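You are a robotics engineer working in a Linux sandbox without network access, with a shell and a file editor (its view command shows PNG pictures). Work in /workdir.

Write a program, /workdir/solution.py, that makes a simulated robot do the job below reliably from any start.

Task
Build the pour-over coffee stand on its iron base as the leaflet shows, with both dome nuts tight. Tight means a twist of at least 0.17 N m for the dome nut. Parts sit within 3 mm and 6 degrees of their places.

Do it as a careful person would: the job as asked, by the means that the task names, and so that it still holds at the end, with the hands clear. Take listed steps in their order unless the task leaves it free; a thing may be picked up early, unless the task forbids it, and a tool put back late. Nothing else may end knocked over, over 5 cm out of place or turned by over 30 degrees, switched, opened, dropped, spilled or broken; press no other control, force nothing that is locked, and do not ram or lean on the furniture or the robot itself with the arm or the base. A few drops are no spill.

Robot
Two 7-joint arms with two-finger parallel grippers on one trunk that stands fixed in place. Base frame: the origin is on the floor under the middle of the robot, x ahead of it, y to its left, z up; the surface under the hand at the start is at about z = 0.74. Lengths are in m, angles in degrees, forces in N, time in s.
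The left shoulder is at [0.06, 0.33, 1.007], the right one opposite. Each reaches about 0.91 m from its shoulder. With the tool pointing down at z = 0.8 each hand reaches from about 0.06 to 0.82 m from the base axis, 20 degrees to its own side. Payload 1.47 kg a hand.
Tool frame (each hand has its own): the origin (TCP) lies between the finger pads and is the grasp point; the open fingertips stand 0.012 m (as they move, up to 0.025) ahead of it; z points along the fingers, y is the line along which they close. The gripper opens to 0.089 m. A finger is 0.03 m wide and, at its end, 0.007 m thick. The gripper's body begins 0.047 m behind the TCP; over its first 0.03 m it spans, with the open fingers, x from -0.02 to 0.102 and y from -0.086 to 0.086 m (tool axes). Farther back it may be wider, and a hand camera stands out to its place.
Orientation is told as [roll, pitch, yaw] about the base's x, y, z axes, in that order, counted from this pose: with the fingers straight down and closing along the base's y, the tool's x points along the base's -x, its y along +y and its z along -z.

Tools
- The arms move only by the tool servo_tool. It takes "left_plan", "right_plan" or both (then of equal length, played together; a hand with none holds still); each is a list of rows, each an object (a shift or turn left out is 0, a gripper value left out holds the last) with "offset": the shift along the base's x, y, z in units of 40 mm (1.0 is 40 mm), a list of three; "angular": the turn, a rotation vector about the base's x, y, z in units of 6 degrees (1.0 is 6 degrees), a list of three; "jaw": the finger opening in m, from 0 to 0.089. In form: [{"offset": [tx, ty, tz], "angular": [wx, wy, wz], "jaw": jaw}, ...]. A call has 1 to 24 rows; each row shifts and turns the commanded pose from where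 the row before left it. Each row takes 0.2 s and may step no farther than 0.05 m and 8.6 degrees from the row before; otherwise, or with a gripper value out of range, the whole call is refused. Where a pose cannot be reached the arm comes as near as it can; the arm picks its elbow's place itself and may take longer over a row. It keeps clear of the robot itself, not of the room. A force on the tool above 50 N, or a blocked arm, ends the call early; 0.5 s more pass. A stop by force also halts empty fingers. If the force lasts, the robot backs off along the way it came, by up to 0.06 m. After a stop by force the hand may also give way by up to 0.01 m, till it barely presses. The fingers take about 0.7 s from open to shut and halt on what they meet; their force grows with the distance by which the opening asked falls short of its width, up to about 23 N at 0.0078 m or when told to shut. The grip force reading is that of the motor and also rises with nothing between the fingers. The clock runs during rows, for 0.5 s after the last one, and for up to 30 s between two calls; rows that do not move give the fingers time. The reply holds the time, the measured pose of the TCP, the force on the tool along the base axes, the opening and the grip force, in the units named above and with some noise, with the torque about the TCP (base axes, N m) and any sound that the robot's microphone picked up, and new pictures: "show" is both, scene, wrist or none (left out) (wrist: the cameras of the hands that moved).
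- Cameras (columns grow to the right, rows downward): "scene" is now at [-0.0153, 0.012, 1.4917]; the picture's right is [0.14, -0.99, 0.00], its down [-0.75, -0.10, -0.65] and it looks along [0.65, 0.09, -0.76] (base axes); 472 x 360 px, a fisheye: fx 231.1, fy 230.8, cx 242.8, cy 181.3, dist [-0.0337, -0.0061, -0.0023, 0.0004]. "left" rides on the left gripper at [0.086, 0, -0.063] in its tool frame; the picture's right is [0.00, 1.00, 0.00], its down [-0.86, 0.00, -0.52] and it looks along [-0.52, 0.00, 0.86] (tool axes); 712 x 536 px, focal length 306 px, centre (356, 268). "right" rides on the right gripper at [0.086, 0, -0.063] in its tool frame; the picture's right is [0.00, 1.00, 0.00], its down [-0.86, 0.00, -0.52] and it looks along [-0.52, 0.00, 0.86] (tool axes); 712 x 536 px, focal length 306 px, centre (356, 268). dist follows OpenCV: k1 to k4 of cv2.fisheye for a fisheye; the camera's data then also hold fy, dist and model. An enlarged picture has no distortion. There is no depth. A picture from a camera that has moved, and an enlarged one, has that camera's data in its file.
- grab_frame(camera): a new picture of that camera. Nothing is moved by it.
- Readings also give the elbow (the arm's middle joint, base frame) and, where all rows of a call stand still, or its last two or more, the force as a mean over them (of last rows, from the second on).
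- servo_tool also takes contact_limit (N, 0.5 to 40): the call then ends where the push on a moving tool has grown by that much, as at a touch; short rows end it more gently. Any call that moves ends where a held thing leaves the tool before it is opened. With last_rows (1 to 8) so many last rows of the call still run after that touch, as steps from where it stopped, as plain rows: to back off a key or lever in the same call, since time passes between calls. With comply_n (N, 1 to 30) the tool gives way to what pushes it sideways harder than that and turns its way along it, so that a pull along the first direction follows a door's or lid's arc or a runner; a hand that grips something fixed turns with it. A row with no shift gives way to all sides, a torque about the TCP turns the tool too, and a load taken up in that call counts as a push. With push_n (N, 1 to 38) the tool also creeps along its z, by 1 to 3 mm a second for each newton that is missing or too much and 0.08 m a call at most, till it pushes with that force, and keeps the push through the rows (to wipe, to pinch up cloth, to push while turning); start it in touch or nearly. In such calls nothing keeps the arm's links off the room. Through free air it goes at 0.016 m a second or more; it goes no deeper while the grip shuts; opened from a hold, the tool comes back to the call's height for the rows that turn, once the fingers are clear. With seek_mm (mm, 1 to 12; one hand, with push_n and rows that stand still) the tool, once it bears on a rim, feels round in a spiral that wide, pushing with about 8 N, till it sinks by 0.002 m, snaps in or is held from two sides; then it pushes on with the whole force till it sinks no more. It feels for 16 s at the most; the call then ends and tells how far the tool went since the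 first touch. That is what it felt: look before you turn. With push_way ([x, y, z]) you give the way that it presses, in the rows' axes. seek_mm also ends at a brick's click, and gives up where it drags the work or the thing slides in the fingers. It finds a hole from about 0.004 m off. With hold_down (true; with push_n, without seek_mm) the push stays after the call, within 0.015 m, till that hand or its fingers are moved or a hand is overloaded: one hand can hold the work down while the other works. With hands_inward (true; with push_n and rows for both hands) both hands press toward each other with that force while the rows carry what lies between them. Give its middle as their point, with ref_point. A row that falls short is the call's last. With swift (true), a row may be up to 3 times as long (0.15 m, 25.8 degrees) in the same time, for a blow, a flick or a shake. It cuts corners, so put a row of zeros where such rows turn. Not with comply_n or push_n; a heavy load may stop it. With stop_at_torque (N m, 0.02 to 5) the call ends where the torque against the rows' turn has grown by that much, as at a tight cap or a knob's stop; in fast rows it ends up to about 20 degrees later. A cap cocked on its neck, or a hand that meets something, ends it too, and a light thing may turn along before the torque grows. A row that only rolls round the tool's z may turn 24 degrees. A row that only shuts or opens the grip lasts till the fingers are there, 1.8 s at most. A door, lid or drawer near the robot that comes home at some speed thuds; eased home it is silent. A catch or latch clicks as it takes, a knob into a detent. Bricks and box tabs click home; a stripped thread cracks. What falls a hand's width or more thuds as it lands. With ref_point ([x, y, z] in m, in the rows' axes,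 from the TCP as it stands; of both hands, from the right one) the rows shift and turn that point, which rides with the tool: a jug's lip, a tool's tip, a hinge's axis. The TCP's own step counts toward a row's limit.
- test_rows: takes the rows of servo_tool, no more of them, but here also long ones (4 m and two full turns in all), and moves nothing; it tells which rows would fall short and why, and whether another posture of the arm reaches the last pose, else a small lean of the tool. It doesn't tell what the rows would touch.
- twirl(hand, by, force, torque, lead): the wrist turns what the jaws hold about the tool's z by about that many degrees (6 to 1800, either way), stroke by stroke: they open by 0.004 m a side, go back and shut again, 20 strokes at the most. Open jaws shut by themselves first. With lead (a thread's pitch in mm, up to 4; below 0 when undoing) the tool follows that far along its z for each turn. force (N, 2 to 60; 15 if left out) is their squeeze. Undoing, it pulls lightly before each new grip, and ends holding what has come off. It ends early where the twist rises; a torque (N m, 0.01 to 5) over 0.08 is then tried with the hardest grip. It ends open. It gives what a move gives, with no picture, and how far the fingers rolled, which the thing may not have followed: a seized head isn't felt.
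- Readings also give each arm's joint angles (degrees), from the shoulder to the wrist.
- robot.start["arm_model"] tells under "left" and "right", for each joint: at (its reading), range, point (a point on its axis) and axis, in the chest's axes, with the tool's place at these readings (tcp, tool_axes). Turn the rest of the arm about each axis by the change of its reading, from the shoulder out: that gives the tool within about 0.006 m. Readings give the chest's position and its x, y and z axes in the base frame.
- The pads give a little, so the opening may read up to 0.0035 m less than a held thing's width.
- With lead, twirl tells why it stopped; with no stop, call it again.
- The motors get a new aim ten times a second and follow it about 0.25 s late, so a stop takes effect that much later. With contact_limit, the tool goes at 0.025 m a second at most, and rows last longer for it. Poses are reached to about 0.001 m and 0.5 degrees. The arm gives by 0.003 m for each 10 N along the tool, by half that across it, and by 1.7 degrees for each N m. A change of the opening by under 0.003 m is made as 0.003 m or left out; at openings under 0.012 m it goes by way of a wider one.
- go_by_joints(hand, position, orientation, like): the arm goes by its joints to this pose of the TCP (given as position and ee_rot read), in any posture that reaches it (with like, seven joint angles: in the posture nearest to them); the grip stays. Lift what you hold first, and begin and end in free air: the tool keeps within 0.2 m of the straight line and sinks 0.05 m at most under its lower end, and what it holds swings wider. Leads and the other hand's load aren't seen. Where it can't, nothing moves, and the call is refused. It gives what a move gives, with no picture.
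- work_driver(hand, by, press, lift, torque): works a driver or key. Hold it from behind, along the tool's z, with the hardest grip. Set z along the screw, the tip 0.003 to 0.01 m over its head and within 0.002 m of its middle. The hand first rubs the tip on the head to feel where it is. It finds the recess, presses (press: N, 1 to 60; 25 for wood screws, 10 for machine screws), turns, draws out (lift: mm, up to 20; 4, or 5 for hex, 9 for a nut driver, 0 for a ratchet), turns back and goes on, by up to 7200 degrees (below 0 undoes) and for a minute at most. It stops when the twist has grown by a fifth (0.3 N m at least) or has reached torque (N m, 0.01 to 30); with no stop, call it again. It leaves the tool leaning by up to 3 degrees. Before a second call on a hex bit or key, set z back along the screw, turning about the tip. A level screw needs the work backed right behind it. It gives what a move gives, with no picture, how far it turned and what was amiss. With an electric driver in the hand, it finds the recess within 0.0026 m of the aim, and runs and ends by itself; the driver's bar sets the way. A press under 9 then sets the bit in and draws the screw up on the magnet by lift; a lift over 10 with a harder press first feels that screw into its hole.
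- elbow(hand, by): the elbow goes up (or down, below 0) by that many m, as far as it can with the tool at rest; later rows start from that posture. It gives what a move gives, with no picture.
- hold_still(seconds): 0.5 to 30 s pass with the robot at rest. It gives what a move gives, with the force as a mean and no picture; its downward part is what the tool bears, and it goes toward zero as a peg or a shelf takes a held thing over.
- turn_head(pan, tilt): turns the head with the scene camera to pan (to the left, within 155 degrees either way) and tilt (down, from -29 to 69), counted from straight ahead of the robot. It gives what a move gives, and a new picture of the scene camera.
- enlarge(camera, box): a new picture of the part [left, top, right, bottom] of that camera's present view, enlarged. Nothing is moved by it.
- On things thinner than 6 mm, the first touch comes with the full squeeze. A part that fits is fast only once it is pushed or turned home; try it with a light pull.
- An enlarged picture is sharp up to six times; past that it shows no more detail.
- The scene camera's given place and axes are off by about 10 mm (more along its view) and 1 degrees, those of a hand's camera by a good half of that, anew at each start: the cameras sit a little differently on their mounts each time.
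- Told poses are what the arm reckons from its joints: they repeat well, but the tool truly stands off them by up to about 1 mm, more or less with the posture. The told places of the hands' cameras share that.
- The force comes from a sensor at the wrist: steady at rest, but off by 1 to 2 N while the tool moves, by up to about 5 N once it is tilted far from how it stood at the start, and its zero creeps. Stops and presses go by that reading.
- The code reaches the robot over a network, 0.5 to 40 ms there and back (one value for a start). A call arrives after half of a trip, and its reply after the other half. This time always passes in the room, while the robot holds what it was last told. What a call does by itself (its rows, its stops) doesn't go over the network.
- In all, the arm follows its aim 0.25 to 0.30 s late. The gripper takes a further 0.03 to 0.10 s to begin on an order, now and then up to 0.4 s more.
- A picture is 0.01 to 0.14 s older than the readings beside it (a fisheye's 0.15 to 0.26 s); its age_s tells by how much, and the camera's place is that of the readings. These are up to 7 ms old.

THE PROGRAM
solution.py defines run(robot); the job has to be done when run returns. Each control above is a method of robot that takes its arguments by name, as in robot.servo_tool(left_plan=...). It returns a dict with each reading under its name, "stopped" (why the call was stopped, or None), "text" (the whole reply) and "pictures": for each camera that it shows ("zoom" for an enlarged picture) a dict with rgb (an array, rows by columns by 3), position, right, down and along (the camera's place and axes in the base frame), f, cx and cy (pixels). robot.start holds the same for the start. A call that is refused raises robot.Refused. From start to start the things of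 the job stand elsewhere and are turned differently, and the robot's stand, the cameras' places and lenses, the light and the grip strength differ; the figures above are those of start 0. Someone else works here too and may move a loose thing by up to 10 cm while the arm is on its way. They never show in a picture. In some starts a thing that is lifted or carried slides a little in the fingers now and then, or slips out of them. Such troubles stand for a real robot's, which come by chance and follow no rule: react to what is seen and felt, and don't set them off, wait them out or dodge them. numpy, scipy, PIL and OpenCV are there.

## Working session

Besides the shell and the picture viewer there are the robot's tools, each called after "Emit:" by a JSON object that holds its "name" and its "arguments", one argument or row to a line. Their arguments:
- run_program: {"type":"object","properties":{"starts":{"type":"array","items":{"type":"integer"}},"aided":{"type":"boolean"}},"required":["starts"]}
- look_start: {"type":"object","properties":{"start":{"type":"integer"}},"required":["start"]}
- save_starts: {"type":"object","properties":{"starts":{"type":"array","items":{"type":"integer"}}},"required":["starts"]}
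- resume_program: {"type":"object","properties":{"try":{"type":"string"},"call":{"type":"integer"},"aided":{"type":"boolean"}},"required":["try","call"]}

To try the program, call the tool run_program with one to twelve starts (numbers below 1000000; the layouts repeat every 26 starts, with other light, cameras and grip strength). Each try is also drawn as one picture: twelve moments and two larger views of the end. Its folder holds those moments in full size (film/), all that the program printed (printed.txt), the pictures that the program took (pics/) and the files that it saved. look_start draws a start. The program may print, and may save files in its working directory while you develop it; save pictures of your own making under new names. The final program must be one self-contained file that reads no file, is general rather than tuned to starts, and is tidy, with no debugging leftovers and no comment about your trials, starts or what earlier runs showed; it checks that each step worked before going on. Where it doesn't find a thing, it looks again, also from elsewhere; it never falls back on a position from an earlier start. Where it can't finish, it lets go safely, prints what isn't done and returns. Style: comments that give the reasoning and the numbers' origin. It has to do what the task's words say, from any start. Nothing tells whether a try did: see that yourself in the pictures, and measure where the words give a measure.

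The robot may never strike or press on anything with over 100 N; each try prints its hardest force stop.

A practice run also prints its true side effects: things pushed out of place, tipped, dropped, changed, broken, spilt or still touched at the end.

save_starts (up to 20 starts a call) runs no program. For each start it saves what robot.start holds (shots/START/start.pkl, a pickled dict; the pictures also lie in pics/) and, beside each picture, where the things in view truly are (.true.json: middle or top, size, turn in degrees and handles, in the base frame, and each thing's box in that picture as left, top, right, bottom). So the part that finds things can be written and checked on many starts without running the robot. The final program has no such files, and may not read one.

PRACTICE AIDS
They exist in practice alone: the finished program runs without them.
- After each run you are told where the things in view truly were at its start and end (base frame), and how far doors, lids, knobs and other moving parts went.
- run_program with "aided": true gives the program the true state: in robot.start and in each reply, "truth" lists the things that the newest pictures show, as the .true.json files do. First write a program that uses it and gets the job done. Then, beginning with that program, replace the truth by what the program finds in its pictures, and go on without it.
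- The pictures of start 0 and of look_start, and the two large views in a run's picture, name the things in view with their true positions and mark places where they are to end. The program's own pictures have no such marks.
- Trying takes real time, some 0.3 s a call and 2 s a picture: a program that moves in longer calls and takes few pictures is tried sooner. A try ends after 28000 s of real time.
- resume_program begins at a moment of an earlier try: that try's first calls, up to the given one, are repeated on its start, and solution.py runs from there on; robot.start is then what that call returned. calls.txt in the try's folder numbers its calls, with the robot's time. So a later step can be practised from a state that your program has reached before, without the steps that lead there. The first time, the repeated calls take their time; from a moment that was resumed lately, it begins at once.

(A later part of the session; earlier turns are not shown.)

Emit:
{"name": "run_program", "arguments": {
  "starts": [8327,9368,10409,11450,12491,13532,14573]
}}

```text
start 8327: the program ran to its end; ended at 755 s after 315 calls; force stops 0; side effects: none; picture: runs/042_start8327/film.png
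truly, at the start (base frame, m): iron stand base middle [0.663, 0.022, 0.759], turned -86.0 degrees; walnut post middle [0.763, 0.017, 0.814], turned -90.0 degrees; walnut post middle [0.763, -0.043, 0.814], turned -90.0 degrees; glass beaker middle [0.491, 0.196, 0.786], turned -43.0 degrees; brass bridge middle [0.553, 0.031, 0.758], turned -89.0 degrees; teal dripper middle [0.609, -0.163, 0.773], turned -144.0 degrees; mesh filter middle [0.751, -0.197, 0.772], turned -102.0 degrees; dome nut middle [0.449, 0.073, 0.75], turned -108.0 degrees; dome nut middle [0.393, 0.169, 0.75], turned -114.0 degrees; crank grip middle [0.565, -0.288, 0.758], turned -90.0 degrees; crank nut middle [0.645, -0.278, 0.749], turned -90.0 degrees; crank spacer middle [0.645, -0.335, 0.744], turned -90.0 degrees; mill crank middle [0.565, -0.391, 0.751], turned -90.0 degrees; grind setting ring middle [0.645, -0.4, 0.75], turned -90.0 degrees; spoked bearing ring middle [0.725, -0.298, 0.75], turned -90.0 degrees; copper hopper middle [0.735, -0.39, 0.767], turned -90.0 degrees
truly, at the end (base frame, m): iron stand base middle [0.663, 0.022, 0.759], turned -86.0 degrees; walnut post middle [0.668, -0.053, 0.82], turned -88.0 degrees; walnut post middle [0.658, 0.098, 0.82], turned -178.0 degrees; glass beaker middle [0.664, 0.022, 0.8], turned -85.0 degrees; brass bridge middle [0.663, 0.022, 0.87], turned -86.0 degrees; teal dripper middle [0.662, 0.022, 0.895], turned -126.0 degrees; mesh filter middle [0.662, 0.022, 0.91], turned -85.0 degrees; dome nut middle [0.668, -0.053, 0.884], turned -159.0 degrees; dome nut middle [0.658, 0.098, 0.884], turned -150.0 degrees; brown carton back bottom flap middle [0.436, 0.67, 0.751], turned to 0.0 degrees (shut 90.0, open 0.0); brown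 carton back wall middle [0.525, 0.67, 0.751], turned to 178.0 degrees (shut 90.0, open 0.0); brown carton front bottom flap middle [0.436, 0.81, 0.742], turned to 0.0 degrees (shut 90.0, open 0.0); ring burr middle [0.56, -0.628, 0.75], turned -90.0 degrees; brown carton left bottom flap middle [0.44, 0.84, 0.748], turned to 0.0 degrees (shut 90.0, open 0.0); grounds drawer middle [0.597, -0.725, 0.762], turned -90.0 degrees; brown carton back top flap middle [0.614, 0.67, 0.751], turned to 0.0 degrees (shut 90.0, open 0.0)
truly, parts that move: brown carton back bottom flap turns from 90 (shut) to 0 (open) degrees: 0 at the start, 0 to 0 on the way, 0 at the end; brown carton back wall turns from 90 (shut) to 0 (open) degrees: 178 at the start, 178 to 178 on the way, 178 at the end; brown carton front bottom flap turns from 90 (shut) to 0 (open) degrees: 0 at the start, 0 to 0 on the way, 0 at the end; brown carton left bottom flap turns from 90 (shut) to 0 (open) degrees: 0 at the start, 0 to 0 on the way, 0 at the end; brown carton back top flap turns from 90 (shut) to 0 (open) degrees: 0 at the start, 0 to 0 on the way, 0 at the end; brown carton right bottom flap turns from 90 (shut) to 0 (open) degrees: -0 at the start, -0 to -0 on the way, -0 at the end; brown carton right wall turns from 90 (shut) to 0 (open) degrees: 2 at the start, 2 to 2 on the way, 2 at the end
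The stand is built.

start 9368: the program ran to its end; ended at 757 s after 320 calls; force stops 0; side effects: none; picture: runs/042_start9368/film.png
truly, at the start (base frame, m): iron stand base middle [0.646, 0.031, 0.759], turned -89.0 degrees; walnut post middle [0.769, 0.12, 0.814], turned -91.0 degrees; walnut post middle [0.767, 0.06, 0.814], turned -91.0 degrees; glass beaker middle [0.653, 0.244, 0.786], turned -30.0 degrees; brass bridge middle [0.513, 0.083, 0.758], turned -79.0 degrees; teal dripper middle [0.407, -0.095, 0.773], turned -88.0 degrees; mesh filter middle [0.693, -0.171, 0.772], turned -62.0 degrees; dome nut middle [0.552, 0.233, 0.75], turned 45.0 degrees; dome nut middle [0.385, 0.193, 0.75], turned -63.0 degrees; crank grip middle [0.565, -0.288, 0.758], turned -90.0 degrees; crank nut middle [0.645, -0.278, 0.749], turned -90.0 degrees; bridge rest middle [0.513, 0.083, 0.747], turned -79.0 degrees; mill crank middle [0.565, -0.391, 0.751], turned -90.0 degrees; crank spacer middle [0.645, -0.335, 0.744], turned -90.0 degrees; grind setting ring middle [0.645, -0.4, 0.75], turned -90.0 degrees; spoked bearing ring middle [0.725, -0.298, 0.75], turned -90.0 degrees
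truly, at the end (base frame, m): iron stand base middle [0.646, 0.031, 0.759], turned -89.0 degrees; walnut post middle [0.644, 0.107, 0.82], turned -91.0 degrees; walnut post middle [0.648, -0.045, 0.82], turned -90.0 degrees; glass beaker middle [0.646, 0.031, 0.8], turned -74.0 degrees; brass bridge middle [0.645, 0.032, 0.87], turned -89.0 degrees; teal dripper middle [0.645, 0.032, 0.895], turned -40.0 degrees; mesh filter middle [0.645, 0.031, 0.91], turned -89.0 degrees; dome nut middle [0.644, 0.107, 0.884], turned 9.0 degrees; dome nut middle [0.648, -0.045, 0.884], turned -117.0 degrees; brown carton back bottom flap middle [0.436, 0.67, 0.751], turned to 0.0 degrees (shut 90.0, open 0.0); brown carton back wall middle [0.525, 0.67, 0.751], turned to 178.0 degrees (shut 90.0, open 0.0); brown carton front bottom flap middle [0.436, 0.81, 0.742], turned to 0.0 degrees (shut 90.0, open 0.0); ring burr middle [0.56, -0.628, 0.75], turned -90.0 degrees; brown carton left bottom flap middle [0.44, 0.84, 0.748], turned to 0.0 degrees (shut 90.0, open 0.0); grounds drawer middle [0.597, -0.725, 0.762], turned -90.0 degrees; brown carton back top flap middle [0.614, 0.67, 0.751], turned to 0.0 degrees (shut 90.0, open 0.0)
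truly, parts that move: brown carton back bottom flap turns from 90 (shut) to 0 (open) degrees: 0 at the start, 0 to 0 on the way, 0 at the end; brown carton right bottom flap turns from 90 (shut) to 0 (open) degrees: -0 at the start, -0 to -0 on the way, -0 at the end; brown carton back wall turns from 90 (shut) to 0 (open) degrees: 178 at the start, 178 to 178 on the way, 178 at the end; brown carton right wall turns from 90 (shut) to 0 (open) degrees: 2 at the start, 2 to 2 on the way, 2 at the end; brown carton front bottom flap turns from 90 (shut) to 0 (open) degrees: 0 at the start, 0 to 0 on the way, 0 at the end; brown carton left bottom flap turns from 90 (shut) to 0 (open) degrees: 0 at the start, 0 to 0 on the way, 0 at the end; brown carton right top flap turns from 90 (shut) to 0 (open) degrees: -0 at the start, -0 to -0 on the way, -0 at the end; brown carton back top flap turns from 90 (shut) to 0 (open) degrees: 0 at the start, 0 to 0 on the way, 0 at the end
The stand is built.

start 10409: the program ran to its end; ended at 733 s after 310 calls; force stops 0; side effects: none; picture: runs/042_start10409/film.png
truly, at the start (base frame, m): iron stand base middle [0.667, 0.114, 0.759], turned -94.0 degrees; walnut post middle [0.774, 0.221, 0.814], turned -91.0 degrees; walnut post middle [0.773, 0.161, 0.814], turned -91.0 degrees; glass beaker middle [0.7, 0.351, 0.786], turned -79.0 degrees; brass bridge middle [0.515, 0.138, 0.758], turned -94.0 degrees; teal dripper middle [0.493, -0.055, 0.773], turned 125.0 degrees; mesh filter middle [0.714, -0.085, 0.772], turned -112.0 degrees; dome nut middle [0.633, 0.253, 0.75], turned -55.0 degrees; dome nut middle [0.419, 0.17, 0.75], turned -53.0 degrees; bridge rest middle [0.515, 0.138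, 0.747], turned -94.0 degrees; crank grip middle [0.565, -0.188, 0.758], turned -90.0 degrees; crank nut middle [0.645, -0.178, 0.749], turned -90.0 degrees; mill crank middle [0.565, -0.291, 0.751], turned -90.0 degrees; crank spacer middle [0.645, -0.235, 0.744], turned -90.0 degrees; post holder middle [0.774, 0.191, 0.756], turned -91.0 degrees; grind setting ring middle [0.645, -0.3, 0.75], turned -90.0 degrees
truly, at the end (base frame, m): iron stand base middle [0.667, 0.114, 0.759], turned -94.0 degrees; walnut post middle [0.662, 0.038, 0.82], turned -95.0 degrees; walnut post middle [0.672, 0.189, 0.82], turned -95.0 degrees; glass beaker middle [0.668, 0.113, 0.8], turned -145.0 degrees; brass bridge middle [0.667, 0.114, 0.87], turned -93.0 degrees; teal dripper middle [0.667, 0.114, 0.895], turned 167.0 degrees; mesh filter middle [0.666, 0.113, 0.91], turned -115.0 degrees; dome nut middle [0.672, 0.189, 0.884], turned 179.0 degrees; dome nut middle [0.662, 0.038, 0.884], turned -73.0 degrees; brown carton back bottom flap middle [0.436, 0.77, 0.751], turned to 0.0 degrees (shut 90.0, open 0.0); brown carton back wall middle [0.525, 0.77, 0.751], turned to 178.0 degrees (shut 90.0, open 0.0); ring burr middle [0.56, -0.528, 0.75], turned -90.0 degrees; red tape gun middle [0.569, 0.554, 0.769], turned 10.0 degrees; grounds drawer middle [0.597, -0.625, 0.762], turned -90.0 degrees; brown carton front bottom flap middle [0.436, 0.91, 0.742], turned to 0.0 degrees (shut 90.0, open 0.0); brown carton back top flap middle [0.614, 0.77, 0.751], turned to 0.0 degrees (shut 90.0, open 0.0)
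truly, parts that move: brown carton back bottom flap turns from 90 (shut) to 0 (open) degrees: 0 at the start, 0 to 0 on the way, 0 at the end; brown carton back wall turns from 90 (shut) to 0 (open) degrees: 178 at the start, 178 to 178 on the way, 178 at the end; brown carton front bottom flap turns from 90 (shut) to 0 (open) degrees: 0 at the start, 0 to 0 on the way, 0 at the end; brown carton back top flap turns from 90 (shut) to 0 (open) degrees: 0 at the start, 0 to 0 on the way, 0 at the end; brown carton right top flap turns from 90 (shut) to 0 (open) degrees: -0 at the start, -0 to -0 on the way, -0 at the end; brown carton right bottom flap turns from 90 (shut) to 0 (open) degrees: -0 at the start, -0 to -0 on the way, -0 at the end; brown carton right wall turns from 90 (shut) to 0 (open) degrees: 2 at the start, 2 to 2 on the way, 2 at the end
The stand is built.

start 11450: the program ran to its end; ended at 800 s after 331 calls; force stops 0; side effects: none; picture: runs/042_start11450/film.png
truly, at the start (base frame, m): iron stand base middle [0.66, 0.015, 0.759], turned -90.0 degrees; walnut post middle [0.758, 0.128, 0.814], turned -92.0 degrees; walnut post middle [0.756, 0.068, 0.814], turned -92.0 degrees; glass beaker middle [0.727, 0.248, 0.786], turned 79.0 degrees; brass bridge middle [0.519, 0.035, 0.758], turned -84.0 degrees; teal dripper middle [0.524, -0.198, 0.773], turned 175.0 degrees; mesh filter middle [0.749, -0.171, 0.772], turned -87.0 degrees; dome nut middle [0.583, 0.177, 0.75], turned -176.0 degrees; dome nut middle [0.69, 0.167, 0.75], turned 18.0 degrees; bridge rest middle [0.519, 0.035, 0.747], turned -84.0 degrees; crank grip middle [0.565, -0.288, 0.758], turned -90.0 degrees; crank nut middle [0.645,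 -0.278, 0.749], turned -90.0 degrees; mill crank middle [0.565, -0.391, 0.751], turned -90.0 degrees; crank spacer middle [0.645, -0.335, 0.744], turned -90.0 degrees; red tape gun middle [0.569, 0.454, 0.769], turned 10.0 degrees; spoked bearing ring middle [0.725, -0.298, 0.75], turned -90.0 degrees
truly, at the end (base frame, m): iron stand base middle [0.66, 0.015, 0.759], turned -90.0 degrees; walnut post middle [0.66, -0.061, 0.82], turned -2.0 degrees; walnut post middle [0.66, 0.091, 0.82], turned -92.0 degrees; glass beaker middle [0.66, 0.015, 0.8], turned 32.0 degrees; brass bridge middle [0.66, 0.015, 0.87], turned -90.0 degrees; teal dripper middle [0.66, 0.016, 0.895], turned -170.0 degrees; mesh filter middle [0.66, 0.016, 0.91], turned -60.0 degrees; dome nut middle [0.66, -0.061, 0.884], turned 118.0 degrees; dome nut middle [0.66, 0.091, 0.884], turned -109.0 degrees; brown carton back bottom flap middle [0.436, 0.67, 0.751], turned to 0.0 degrees (shut 90.0, open 0.0); brown carton back wall middle [0.525, 0.67, 0.751], turned to 178.0 degrees (shut 90.0, open 0.0); brown carton front bottom flap middle [0.436, 0.81, 0.742], turned to 0.0 degrees (shut 90.0, open 0.0); ring burr middle [0.56, -0.628, 0.75], turned -90.0 degrees; brown carton left bottom flap middle [0.44, 0.84, 0.748], turned to 0.0 degrees (shut 90.0, open 0.0); grounds drawer middle [0.597, -0.725, 0.762], turned -90.0 degrees; brown carton back top flap middle [0.614, 0.67, 0.751], turned to 0.0 degrees (shut 90.0, open 0.0)
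truly, parts that move: brown carton back bottom flap turns from 90 (shut) to 0 (open) degrees: 0 at the start, 0 to 0 on the way, 0 at the end; brown carton right bottom flap turns from 90 (shut) to 0 (open) degrees: -0 at the start, -0 to -0 on the way, -0 at the end; brown carton back wall turns from 90 (shut) to 0 (open) degrees: 178 at the start, 178 to 178 on the way, 178 at the end; brown carton front bottom flap turns from 90 (shut) to 0 (open) degrees: 0 at the start, 0 to 0 on the way, 0 at the end; brown carton left bottom flap turns from 90 (shut) to 0 (open) degrees: 0 at the start, 0 to 0 on the way, 0 at the end; brown carton right top flap turns from 90 (shut) to 0 (open) degrees: -0 at the start, -0 to -0 on the way, -0 at the end; brown carton back top flap turns from 90 (shut) to 0 (open) degrees: 0 at the start, 0 to 0 on the way, 0 at the end; brown carton left wall turns from 90 (shut) to 0 (open) degrees: 2 at the start, 2 to 2 on the way, 2 at the end
The stand is built.

start 12491: the program ran to its end; ended at 750 s after 310 calls; force stops 0; side effects: none; picture: runs/042_start12491/film.png
truly, at the start (base frame, m): iron stand base middle [0.657, -0.051, 0.759], turned 86.0 degrees; walnut post middle [0.773, -0.002, 0.814], turned -95.0 degrees; walnut post middle [0.768, -0.062, 0.814], turned -95.0 degrees; glass beaker middle [0.705, 0.12, 0.786], turned 126.0 degrees; brass bridge middle [0.536, -0.107, 0.758], turned -82.0 degrees; teal dripper middle [0.526, -0.285, 0.773], turned -166.0 degrees; mesh filter middle [0.722, -0.227, 0.772], turned -105.0 degrees; dome nut middle [0.443, -0.024, 0.75], turned 47.0 degrees; dome nut middle [0.472, 0.128, 0.75], turned -30.0 degrees; bridge rest middle [0.536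, -0.107, 0.747], turned -82.0 degrees; crank grip middle [0.565, -0.388, 0.758], turned -90.0 degrees; crank nut middle [0.645, -0.378, 0.749], turned -90.0 degrees; crank spacer middle [0.645, -0.435, 0.744], turned -90.0 degrees; mill crank middle [0.565, -0.491, 0.751], turned -90.0 degrees; red tape gun middle [0.569, 0.354, 0.769], turned 10.0 degrees; spoked bearing ring middle [0.725, -0.398, 0.75], turned -90.0 degrees
truly, at the end (base frame, m): iron stand base middle [0.657, -0.051, 0.759], turned 86.0 degrees; walnut post middle [0.652, -0.127, 0.82], turned -95.0 degrees; walnut post middle [0.662, 0.025, 0.82], turned -95.0 degrees; glass beaker middle [0.657, -0.051, 0.8], turned 93.0 degrees; brass bridge middle [0.657, -0.052, 0.87], turned -93.0 degrees; teal dripper middle [0.657, -0.052, 0.895], turned -124.0 degrees; mesh filter middle [0.658, -0.052, 0.91], turned -92.0 degrees; dome nut middle [0.662, 0.025, 0.884], turned 35.0 degrees; dome nut middle [0.652, -0.127, 0.884], turned -72.0 degrees; brown carton back bottom flap middle [0.436, 0.57, 0.751], turned to 0.0 degrees (shut 90.0, open 0.0); brown carton front bottom flap middle [0.436, 0.71, 0.742], turned to 0.0 degrees (shut 90.0, open 0.0); brown carton left bottom flap middle [0.44, 0.74, 0.748], turned to 0.0 degrees (shut 90.0, open 0.0); brown carton back wall middle [0.525, 0.57, 0.751], turned to 178.0 degrees (shut 90.0, open 0.0); brown carton left wall middle [0.525, 0.74, 0.748], turned to 2.0 degrees (shut 90.0, open 0.0); ring burr middle [0.56, -0.728, 0.75], turned -90.0 degrees; mill crank middle [0.565, -0.491, 0.751], turned -90.0 degrees
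truly, parts that move: brown carton right top flap turns from 90 (shut) to 0 (open) degrees: -0 at the start, -0 to -0 on the way, -0 at the end; brown carton right wall turns from 90 (shut) to 0 (open) degrees: 2 at the start, 2 to 2 on the way, 2 at the end; brown carton back top flap turns from 90 (shut) to 0 (open) degrees: 0 at the start, 0 to 0 on the way, 0 at the end; brown carton back bottom flap turns from 90 (shut) to 0 (open) degrees: 0 at the start, 0 to 0 on the way, 0 at the end; brown carton right bottom flap turns from 90 (shut) to 0 (open) degrees: -0 at the start, -0 to -0 on the way, -0 at the end; brown carton front bottom flap turns from 90 (shut) to 0 (open) degrees: 0 at the start, 0 to 0 on the way, 0 at the end; brown carton left bottom flap turns from 90 (shut) to 0 (open) degrees: 0 at the start, 0 to 0 on the way, 0 at the end; brown carton back wall turns from 90 (shut) to 0 (open) degrees: 178 at the start, 178 to 178 on the way, 178 at the end
The stand is built.

start 13532: the program ran to its end; ended at 933 s after 450 calls; force stops 0; side effects: none; picture: runs/042_start13532/film.png
truly, at the start (base frame, m): iron stand base middle [0.675, 0.021, 0.759], turned -88.0 degrees; walnut post middle [0.776, 0.101, 0.814], turned -92.0 degrees; walnut post middle [0.774, 0.041, 0.814], turned -92.0 degrees; glass beaker middle [0.446, 0.164, 0.786], turned 61.0 degrees; brass bridge middle [0.546, 0.012, 0.758], turned -96.0 degrees; teal dripper middle [0.502, -0.163, 0.773], turned -132.0 degrees; mesh filter middle [0.709, -0.176, 0.772], turned 42.0 degrees; dome nut middle [0.703, 0.254, 0.75], turned -118.0 degrees; dome nut middle [0.569, 0.165, 0.75], turned -106.0 degrees; crank grip middle [0.565, -0.288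, 0.758], turned -90.0 degrees; bridge rest middle [0.546, 0.012, 0.747], turned -96.0 degrees; crank nut middle [0.645, -0.278, 0.749], turned -90.0 degrees; mill crank middle [0.565, -0.391, 0.751], turned -90.0 degrees; crank spacer middle [0.645, -0.335, 0.744], turned -90.0 degrees; grind setting ring middle [0.645, -0.4, 0.75], turned -90.0 degrees; spoked bearing ring middle [0.725, -0.298, 0.75], turned -90.0 degrees
truly, at the end (base frame, m): iron stand base middle [0.675, 0.021, 0.759], turned -88.0 degrees; walnut post middle [0.672, 0.097, 0.82], turned -90.0 degrees; walnut post middle [0.678, -0.055, 0.82], turned -89.0 degrees; glass beaker middle [0.675, 0.02, 0.8], turned 38.0 degrees; brass bridge middle [0.675, 0.021, 0.87], turned -87.0 degrees; teal dripper middle [0.674, 0.022, 0.895], turned -87.0 degrees; mesh filter middle [0.674, 0.021, 0.91], turned 29.0 degrees; dome nut middle [0.672, 0.097, 0.884], turned 62.0 degrees; dome nut middle [0.678, -0.055, 0.884], turned -142.0 degrees; brown carton back bottom flap middle [0.436, 0.67, 0.751], turned to 0.0 degrees (shut 90.0, open 0.0); brown carton back wall middle [0.525, 0.67, 0.751], turned to 178.0 degrees (shut 90.0, open 0.0); brown carton front bottom flap middle [0.436, 0.81, 0.742], turned to 0.0 degrees (shut 90.0, open 0.0); ring burr middle [0.56, -0.628, 0.75], turned -90.0 degrees; brown carton left bottom flap middle [0.44, 0.84, 0.748], turned to 0.0 degrees (shut 90.0, open 0.0); grounds drawer middle [0.597, -0.725, 0.762], turned -90.0 degrees; brown carton back top flap middle [0.614, 0.67, 0.751], turned to 0.0 degrees (shut 90.0, open 0.0)
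truly, parts that move: brown carton back bottom flap turns from 90 (shut) to 0 (open) degrees: 0 at the start, 0 to 0 on the way, 0 at the end; brown carton back wall turns from 90 (shut) to 0 (open) degrees: 178 at the start, 178 to 178 on the way, 178 at the end; brown carton front bottom flap turns from 90 (shut) to 0 (open) degrees: 0 at the start, 0 to 0 on the way, 0 at the end; brown carton left bottom flap turns from 90 (shut) to 0 (open) degrees: 0 at the start, 0 to 0 on the way, 0 at the end; brown carton back top flap turns from 90 (shut) to 0 (open) degrees: 0 at the start, 0 to 0 on the way, 0 at the end; brown carton right top flap turns from 90 (shut) to 0 (open) degrees: -0 at the start, -0 to -0 on the way, -0 at the end; brown carton right bottom flap turns from 90 (shut) to 0 (open) degrees: -0 at the start, -0 to -0 on the way, -0 at the end; brown carton right wall turns from 90 (shut) to 0 (open) degrees: 2 at the start, 2 to 2 on the way, 2 at the end
Fitting the nut: a part slipped out of the left hand.
Fitting the nut: a part slipped out of the left hand.
The stand is built.

start 14573: the program ran to its end; ended at 1451 s after 740 calls; force stops 0; side effects: none; picture: runs/042_start14573/film.png
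truly, at the start (base frame, m): iron stand base middle [0.657, -0.002, 0.759], turned -89.0 degrees; walnut post middle [0.768, 0.123, 0.814], turned -99.0 degrees; walnut post middle [0.758, 0.063, 0.814], turned -99.0 degrees; glass beaker middle [0.488, 0.191, 0.786], turned -158.0 degrees; brass bridge middle [0.5, -0.006, 0.758], turned -66.0 degrees; teal dripper middle [0.525, -0.19, 0.773], turned 167.0 degrees; mesh filter middle [0.734, -0.183, 0.772], turned 35.0 degrees; dome nut middle [0.626, 0.264, 0.75], turned -7.0 degrees; dome nut middle [0.609, 0.174, 0.75], turned -94.0 degrees; crank grip middle [0.565, -0.288, 0.758], turned -90.0 degrees; bridge rest middle [0.5, -0.006, 0.747], turned -66.0 degrees; crank nut middle [0.645, -0.278, 0.749], turned -90.0 degrees; mill crank middle [0.565, -0.391, 0.751], turned -90.0 degrees; crank spacer middle [0.645, -0.335, 0.744], turned -90.0 degrees; grind setting ring middle [0.645, -0.4, 0.75], turned -90.0 degrees; red tape gun middle [0.569, 0.454, 0.769], turned 10.0 degrees
truly, at the end (base frame, m): iron stand base middle [0.657, -0.002, 0.759], turned -89.0 degrees; walnut post middle [0.658, -0.078, 0.82], turned -91.0 degrees; walnut post middle [0.656, 0.074, 0.82], turned -92.0 degrees; glass beaker middle [0.656, -0.001, 0.8], turned 159.0 degrees; brass bridge middle [0.656, -0.002, 0.87], turned -89.0 degrees; teal dripper middle [0.656, -0.002, 0.895], turned -136.0 degrees; mesh filter middle [0.655, -0.003, 0.91], turned 81.0 degrees; dome nut middle [0.658, -0.078, 0.884], turned -155.0 degrees; dome nut middle [0.656, 0.074, 0.884], turned 173.0 degrees; brown carton back bottom flap middle [0.436, 0.67, 0.751], turned to 0.0 degrees (shut 90.0, open 0.0); brown carton back wall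 middle [0.525, 0.67, 0.751], turned to 178.0 degrees (shut 90.0, open 0.0); brown carton front bottom flap middle [0.436, 0.81, 0.742], turned to 0.0 degrees (shut 90.0, open 0.0); ring burr middle [0.56, -0.628, 0.75], turned -90.0 degrees; brown carton left bottom flap middle [0.44, 0.84, 0.748], turned to 0.0 degrees (shut 90.0, open 0.0); grounds drawer middle [0.597, -0.725, 0.762], turned -90.0 degrees; brown carton back top flap middle [0.614, 0.67, 0.751], turned to 0.0 degrees (shut 90.0, open 0.0)
truly, parts that move: brown carton back bottom flap turns from 90 (shut) to 0 (open) degrees: 0 at the start, 0 to 0 on the way, 0 at the end; brown carton right bottom flap turns from 90 (shut) to 0 (open) degrees: -0 at the start, -0 to -0 on the way, -0 at the end; brown carton back wall turns from 90 (shut) to 0 (open) degrees: 178 at the start, 178 to 178 on the way, 178 at the end; brown carton right wall turns from 90 (shut) to 0 (open) degrees: 2 at the start, 2 to 2 on the way, 2 at the end; brown carton front bottom flap turns from 90 (shut) to 0 (open) degrees: 0 at the start, 0 to 0 on the way, 0 at the end; brown carton left bottom flap turns from 90 (shut) to 0 (open) degrees: 0 at the start, 0 to 0 on the way, 0 at the end; brown carton back top flap turns from 90 (shut) to 0 (open) degrees: 0 at the start, 0 to 0 on the way, 0 at the end
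Fitting the bridge: a part slipped out of the left hand.
Fitting the bridge: the fingers closed to 0 mm on the bridge.
Fitting the nut: the nut is not where it was.
Fitting the nut: a part slipped out of the right hand.
Fitting the nut: a part slipped out of the right hand.
Fitting the nut: the nut does not rest as it seemed from afar.
Fitting the nut: a part slipped out of the right hand.
Fitting the nut: the nut does not rest as it seemed from afar.
Fitting the nut: the nut does not rest as it seemed from afar.
The stand is built.
```

View /workdir/runs/042_start14573/film.png

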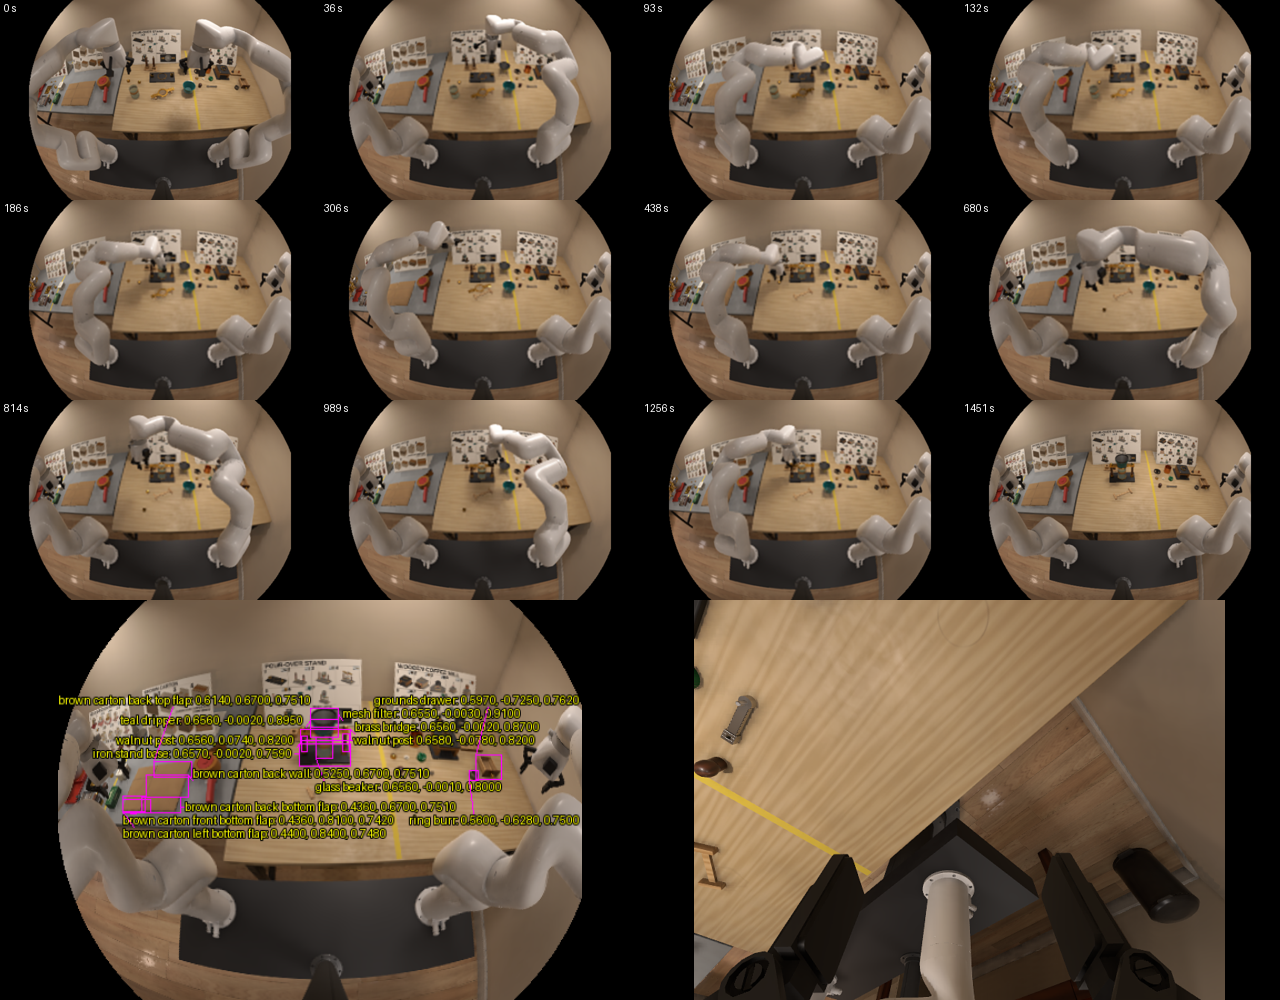

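```bash
cd /workdir; rm -rf tmp/pics14573; cp -r runs/042_start14573/pics tmp/pics14573; rm -rf runs/042*/pics
```

```text
(no output)
```

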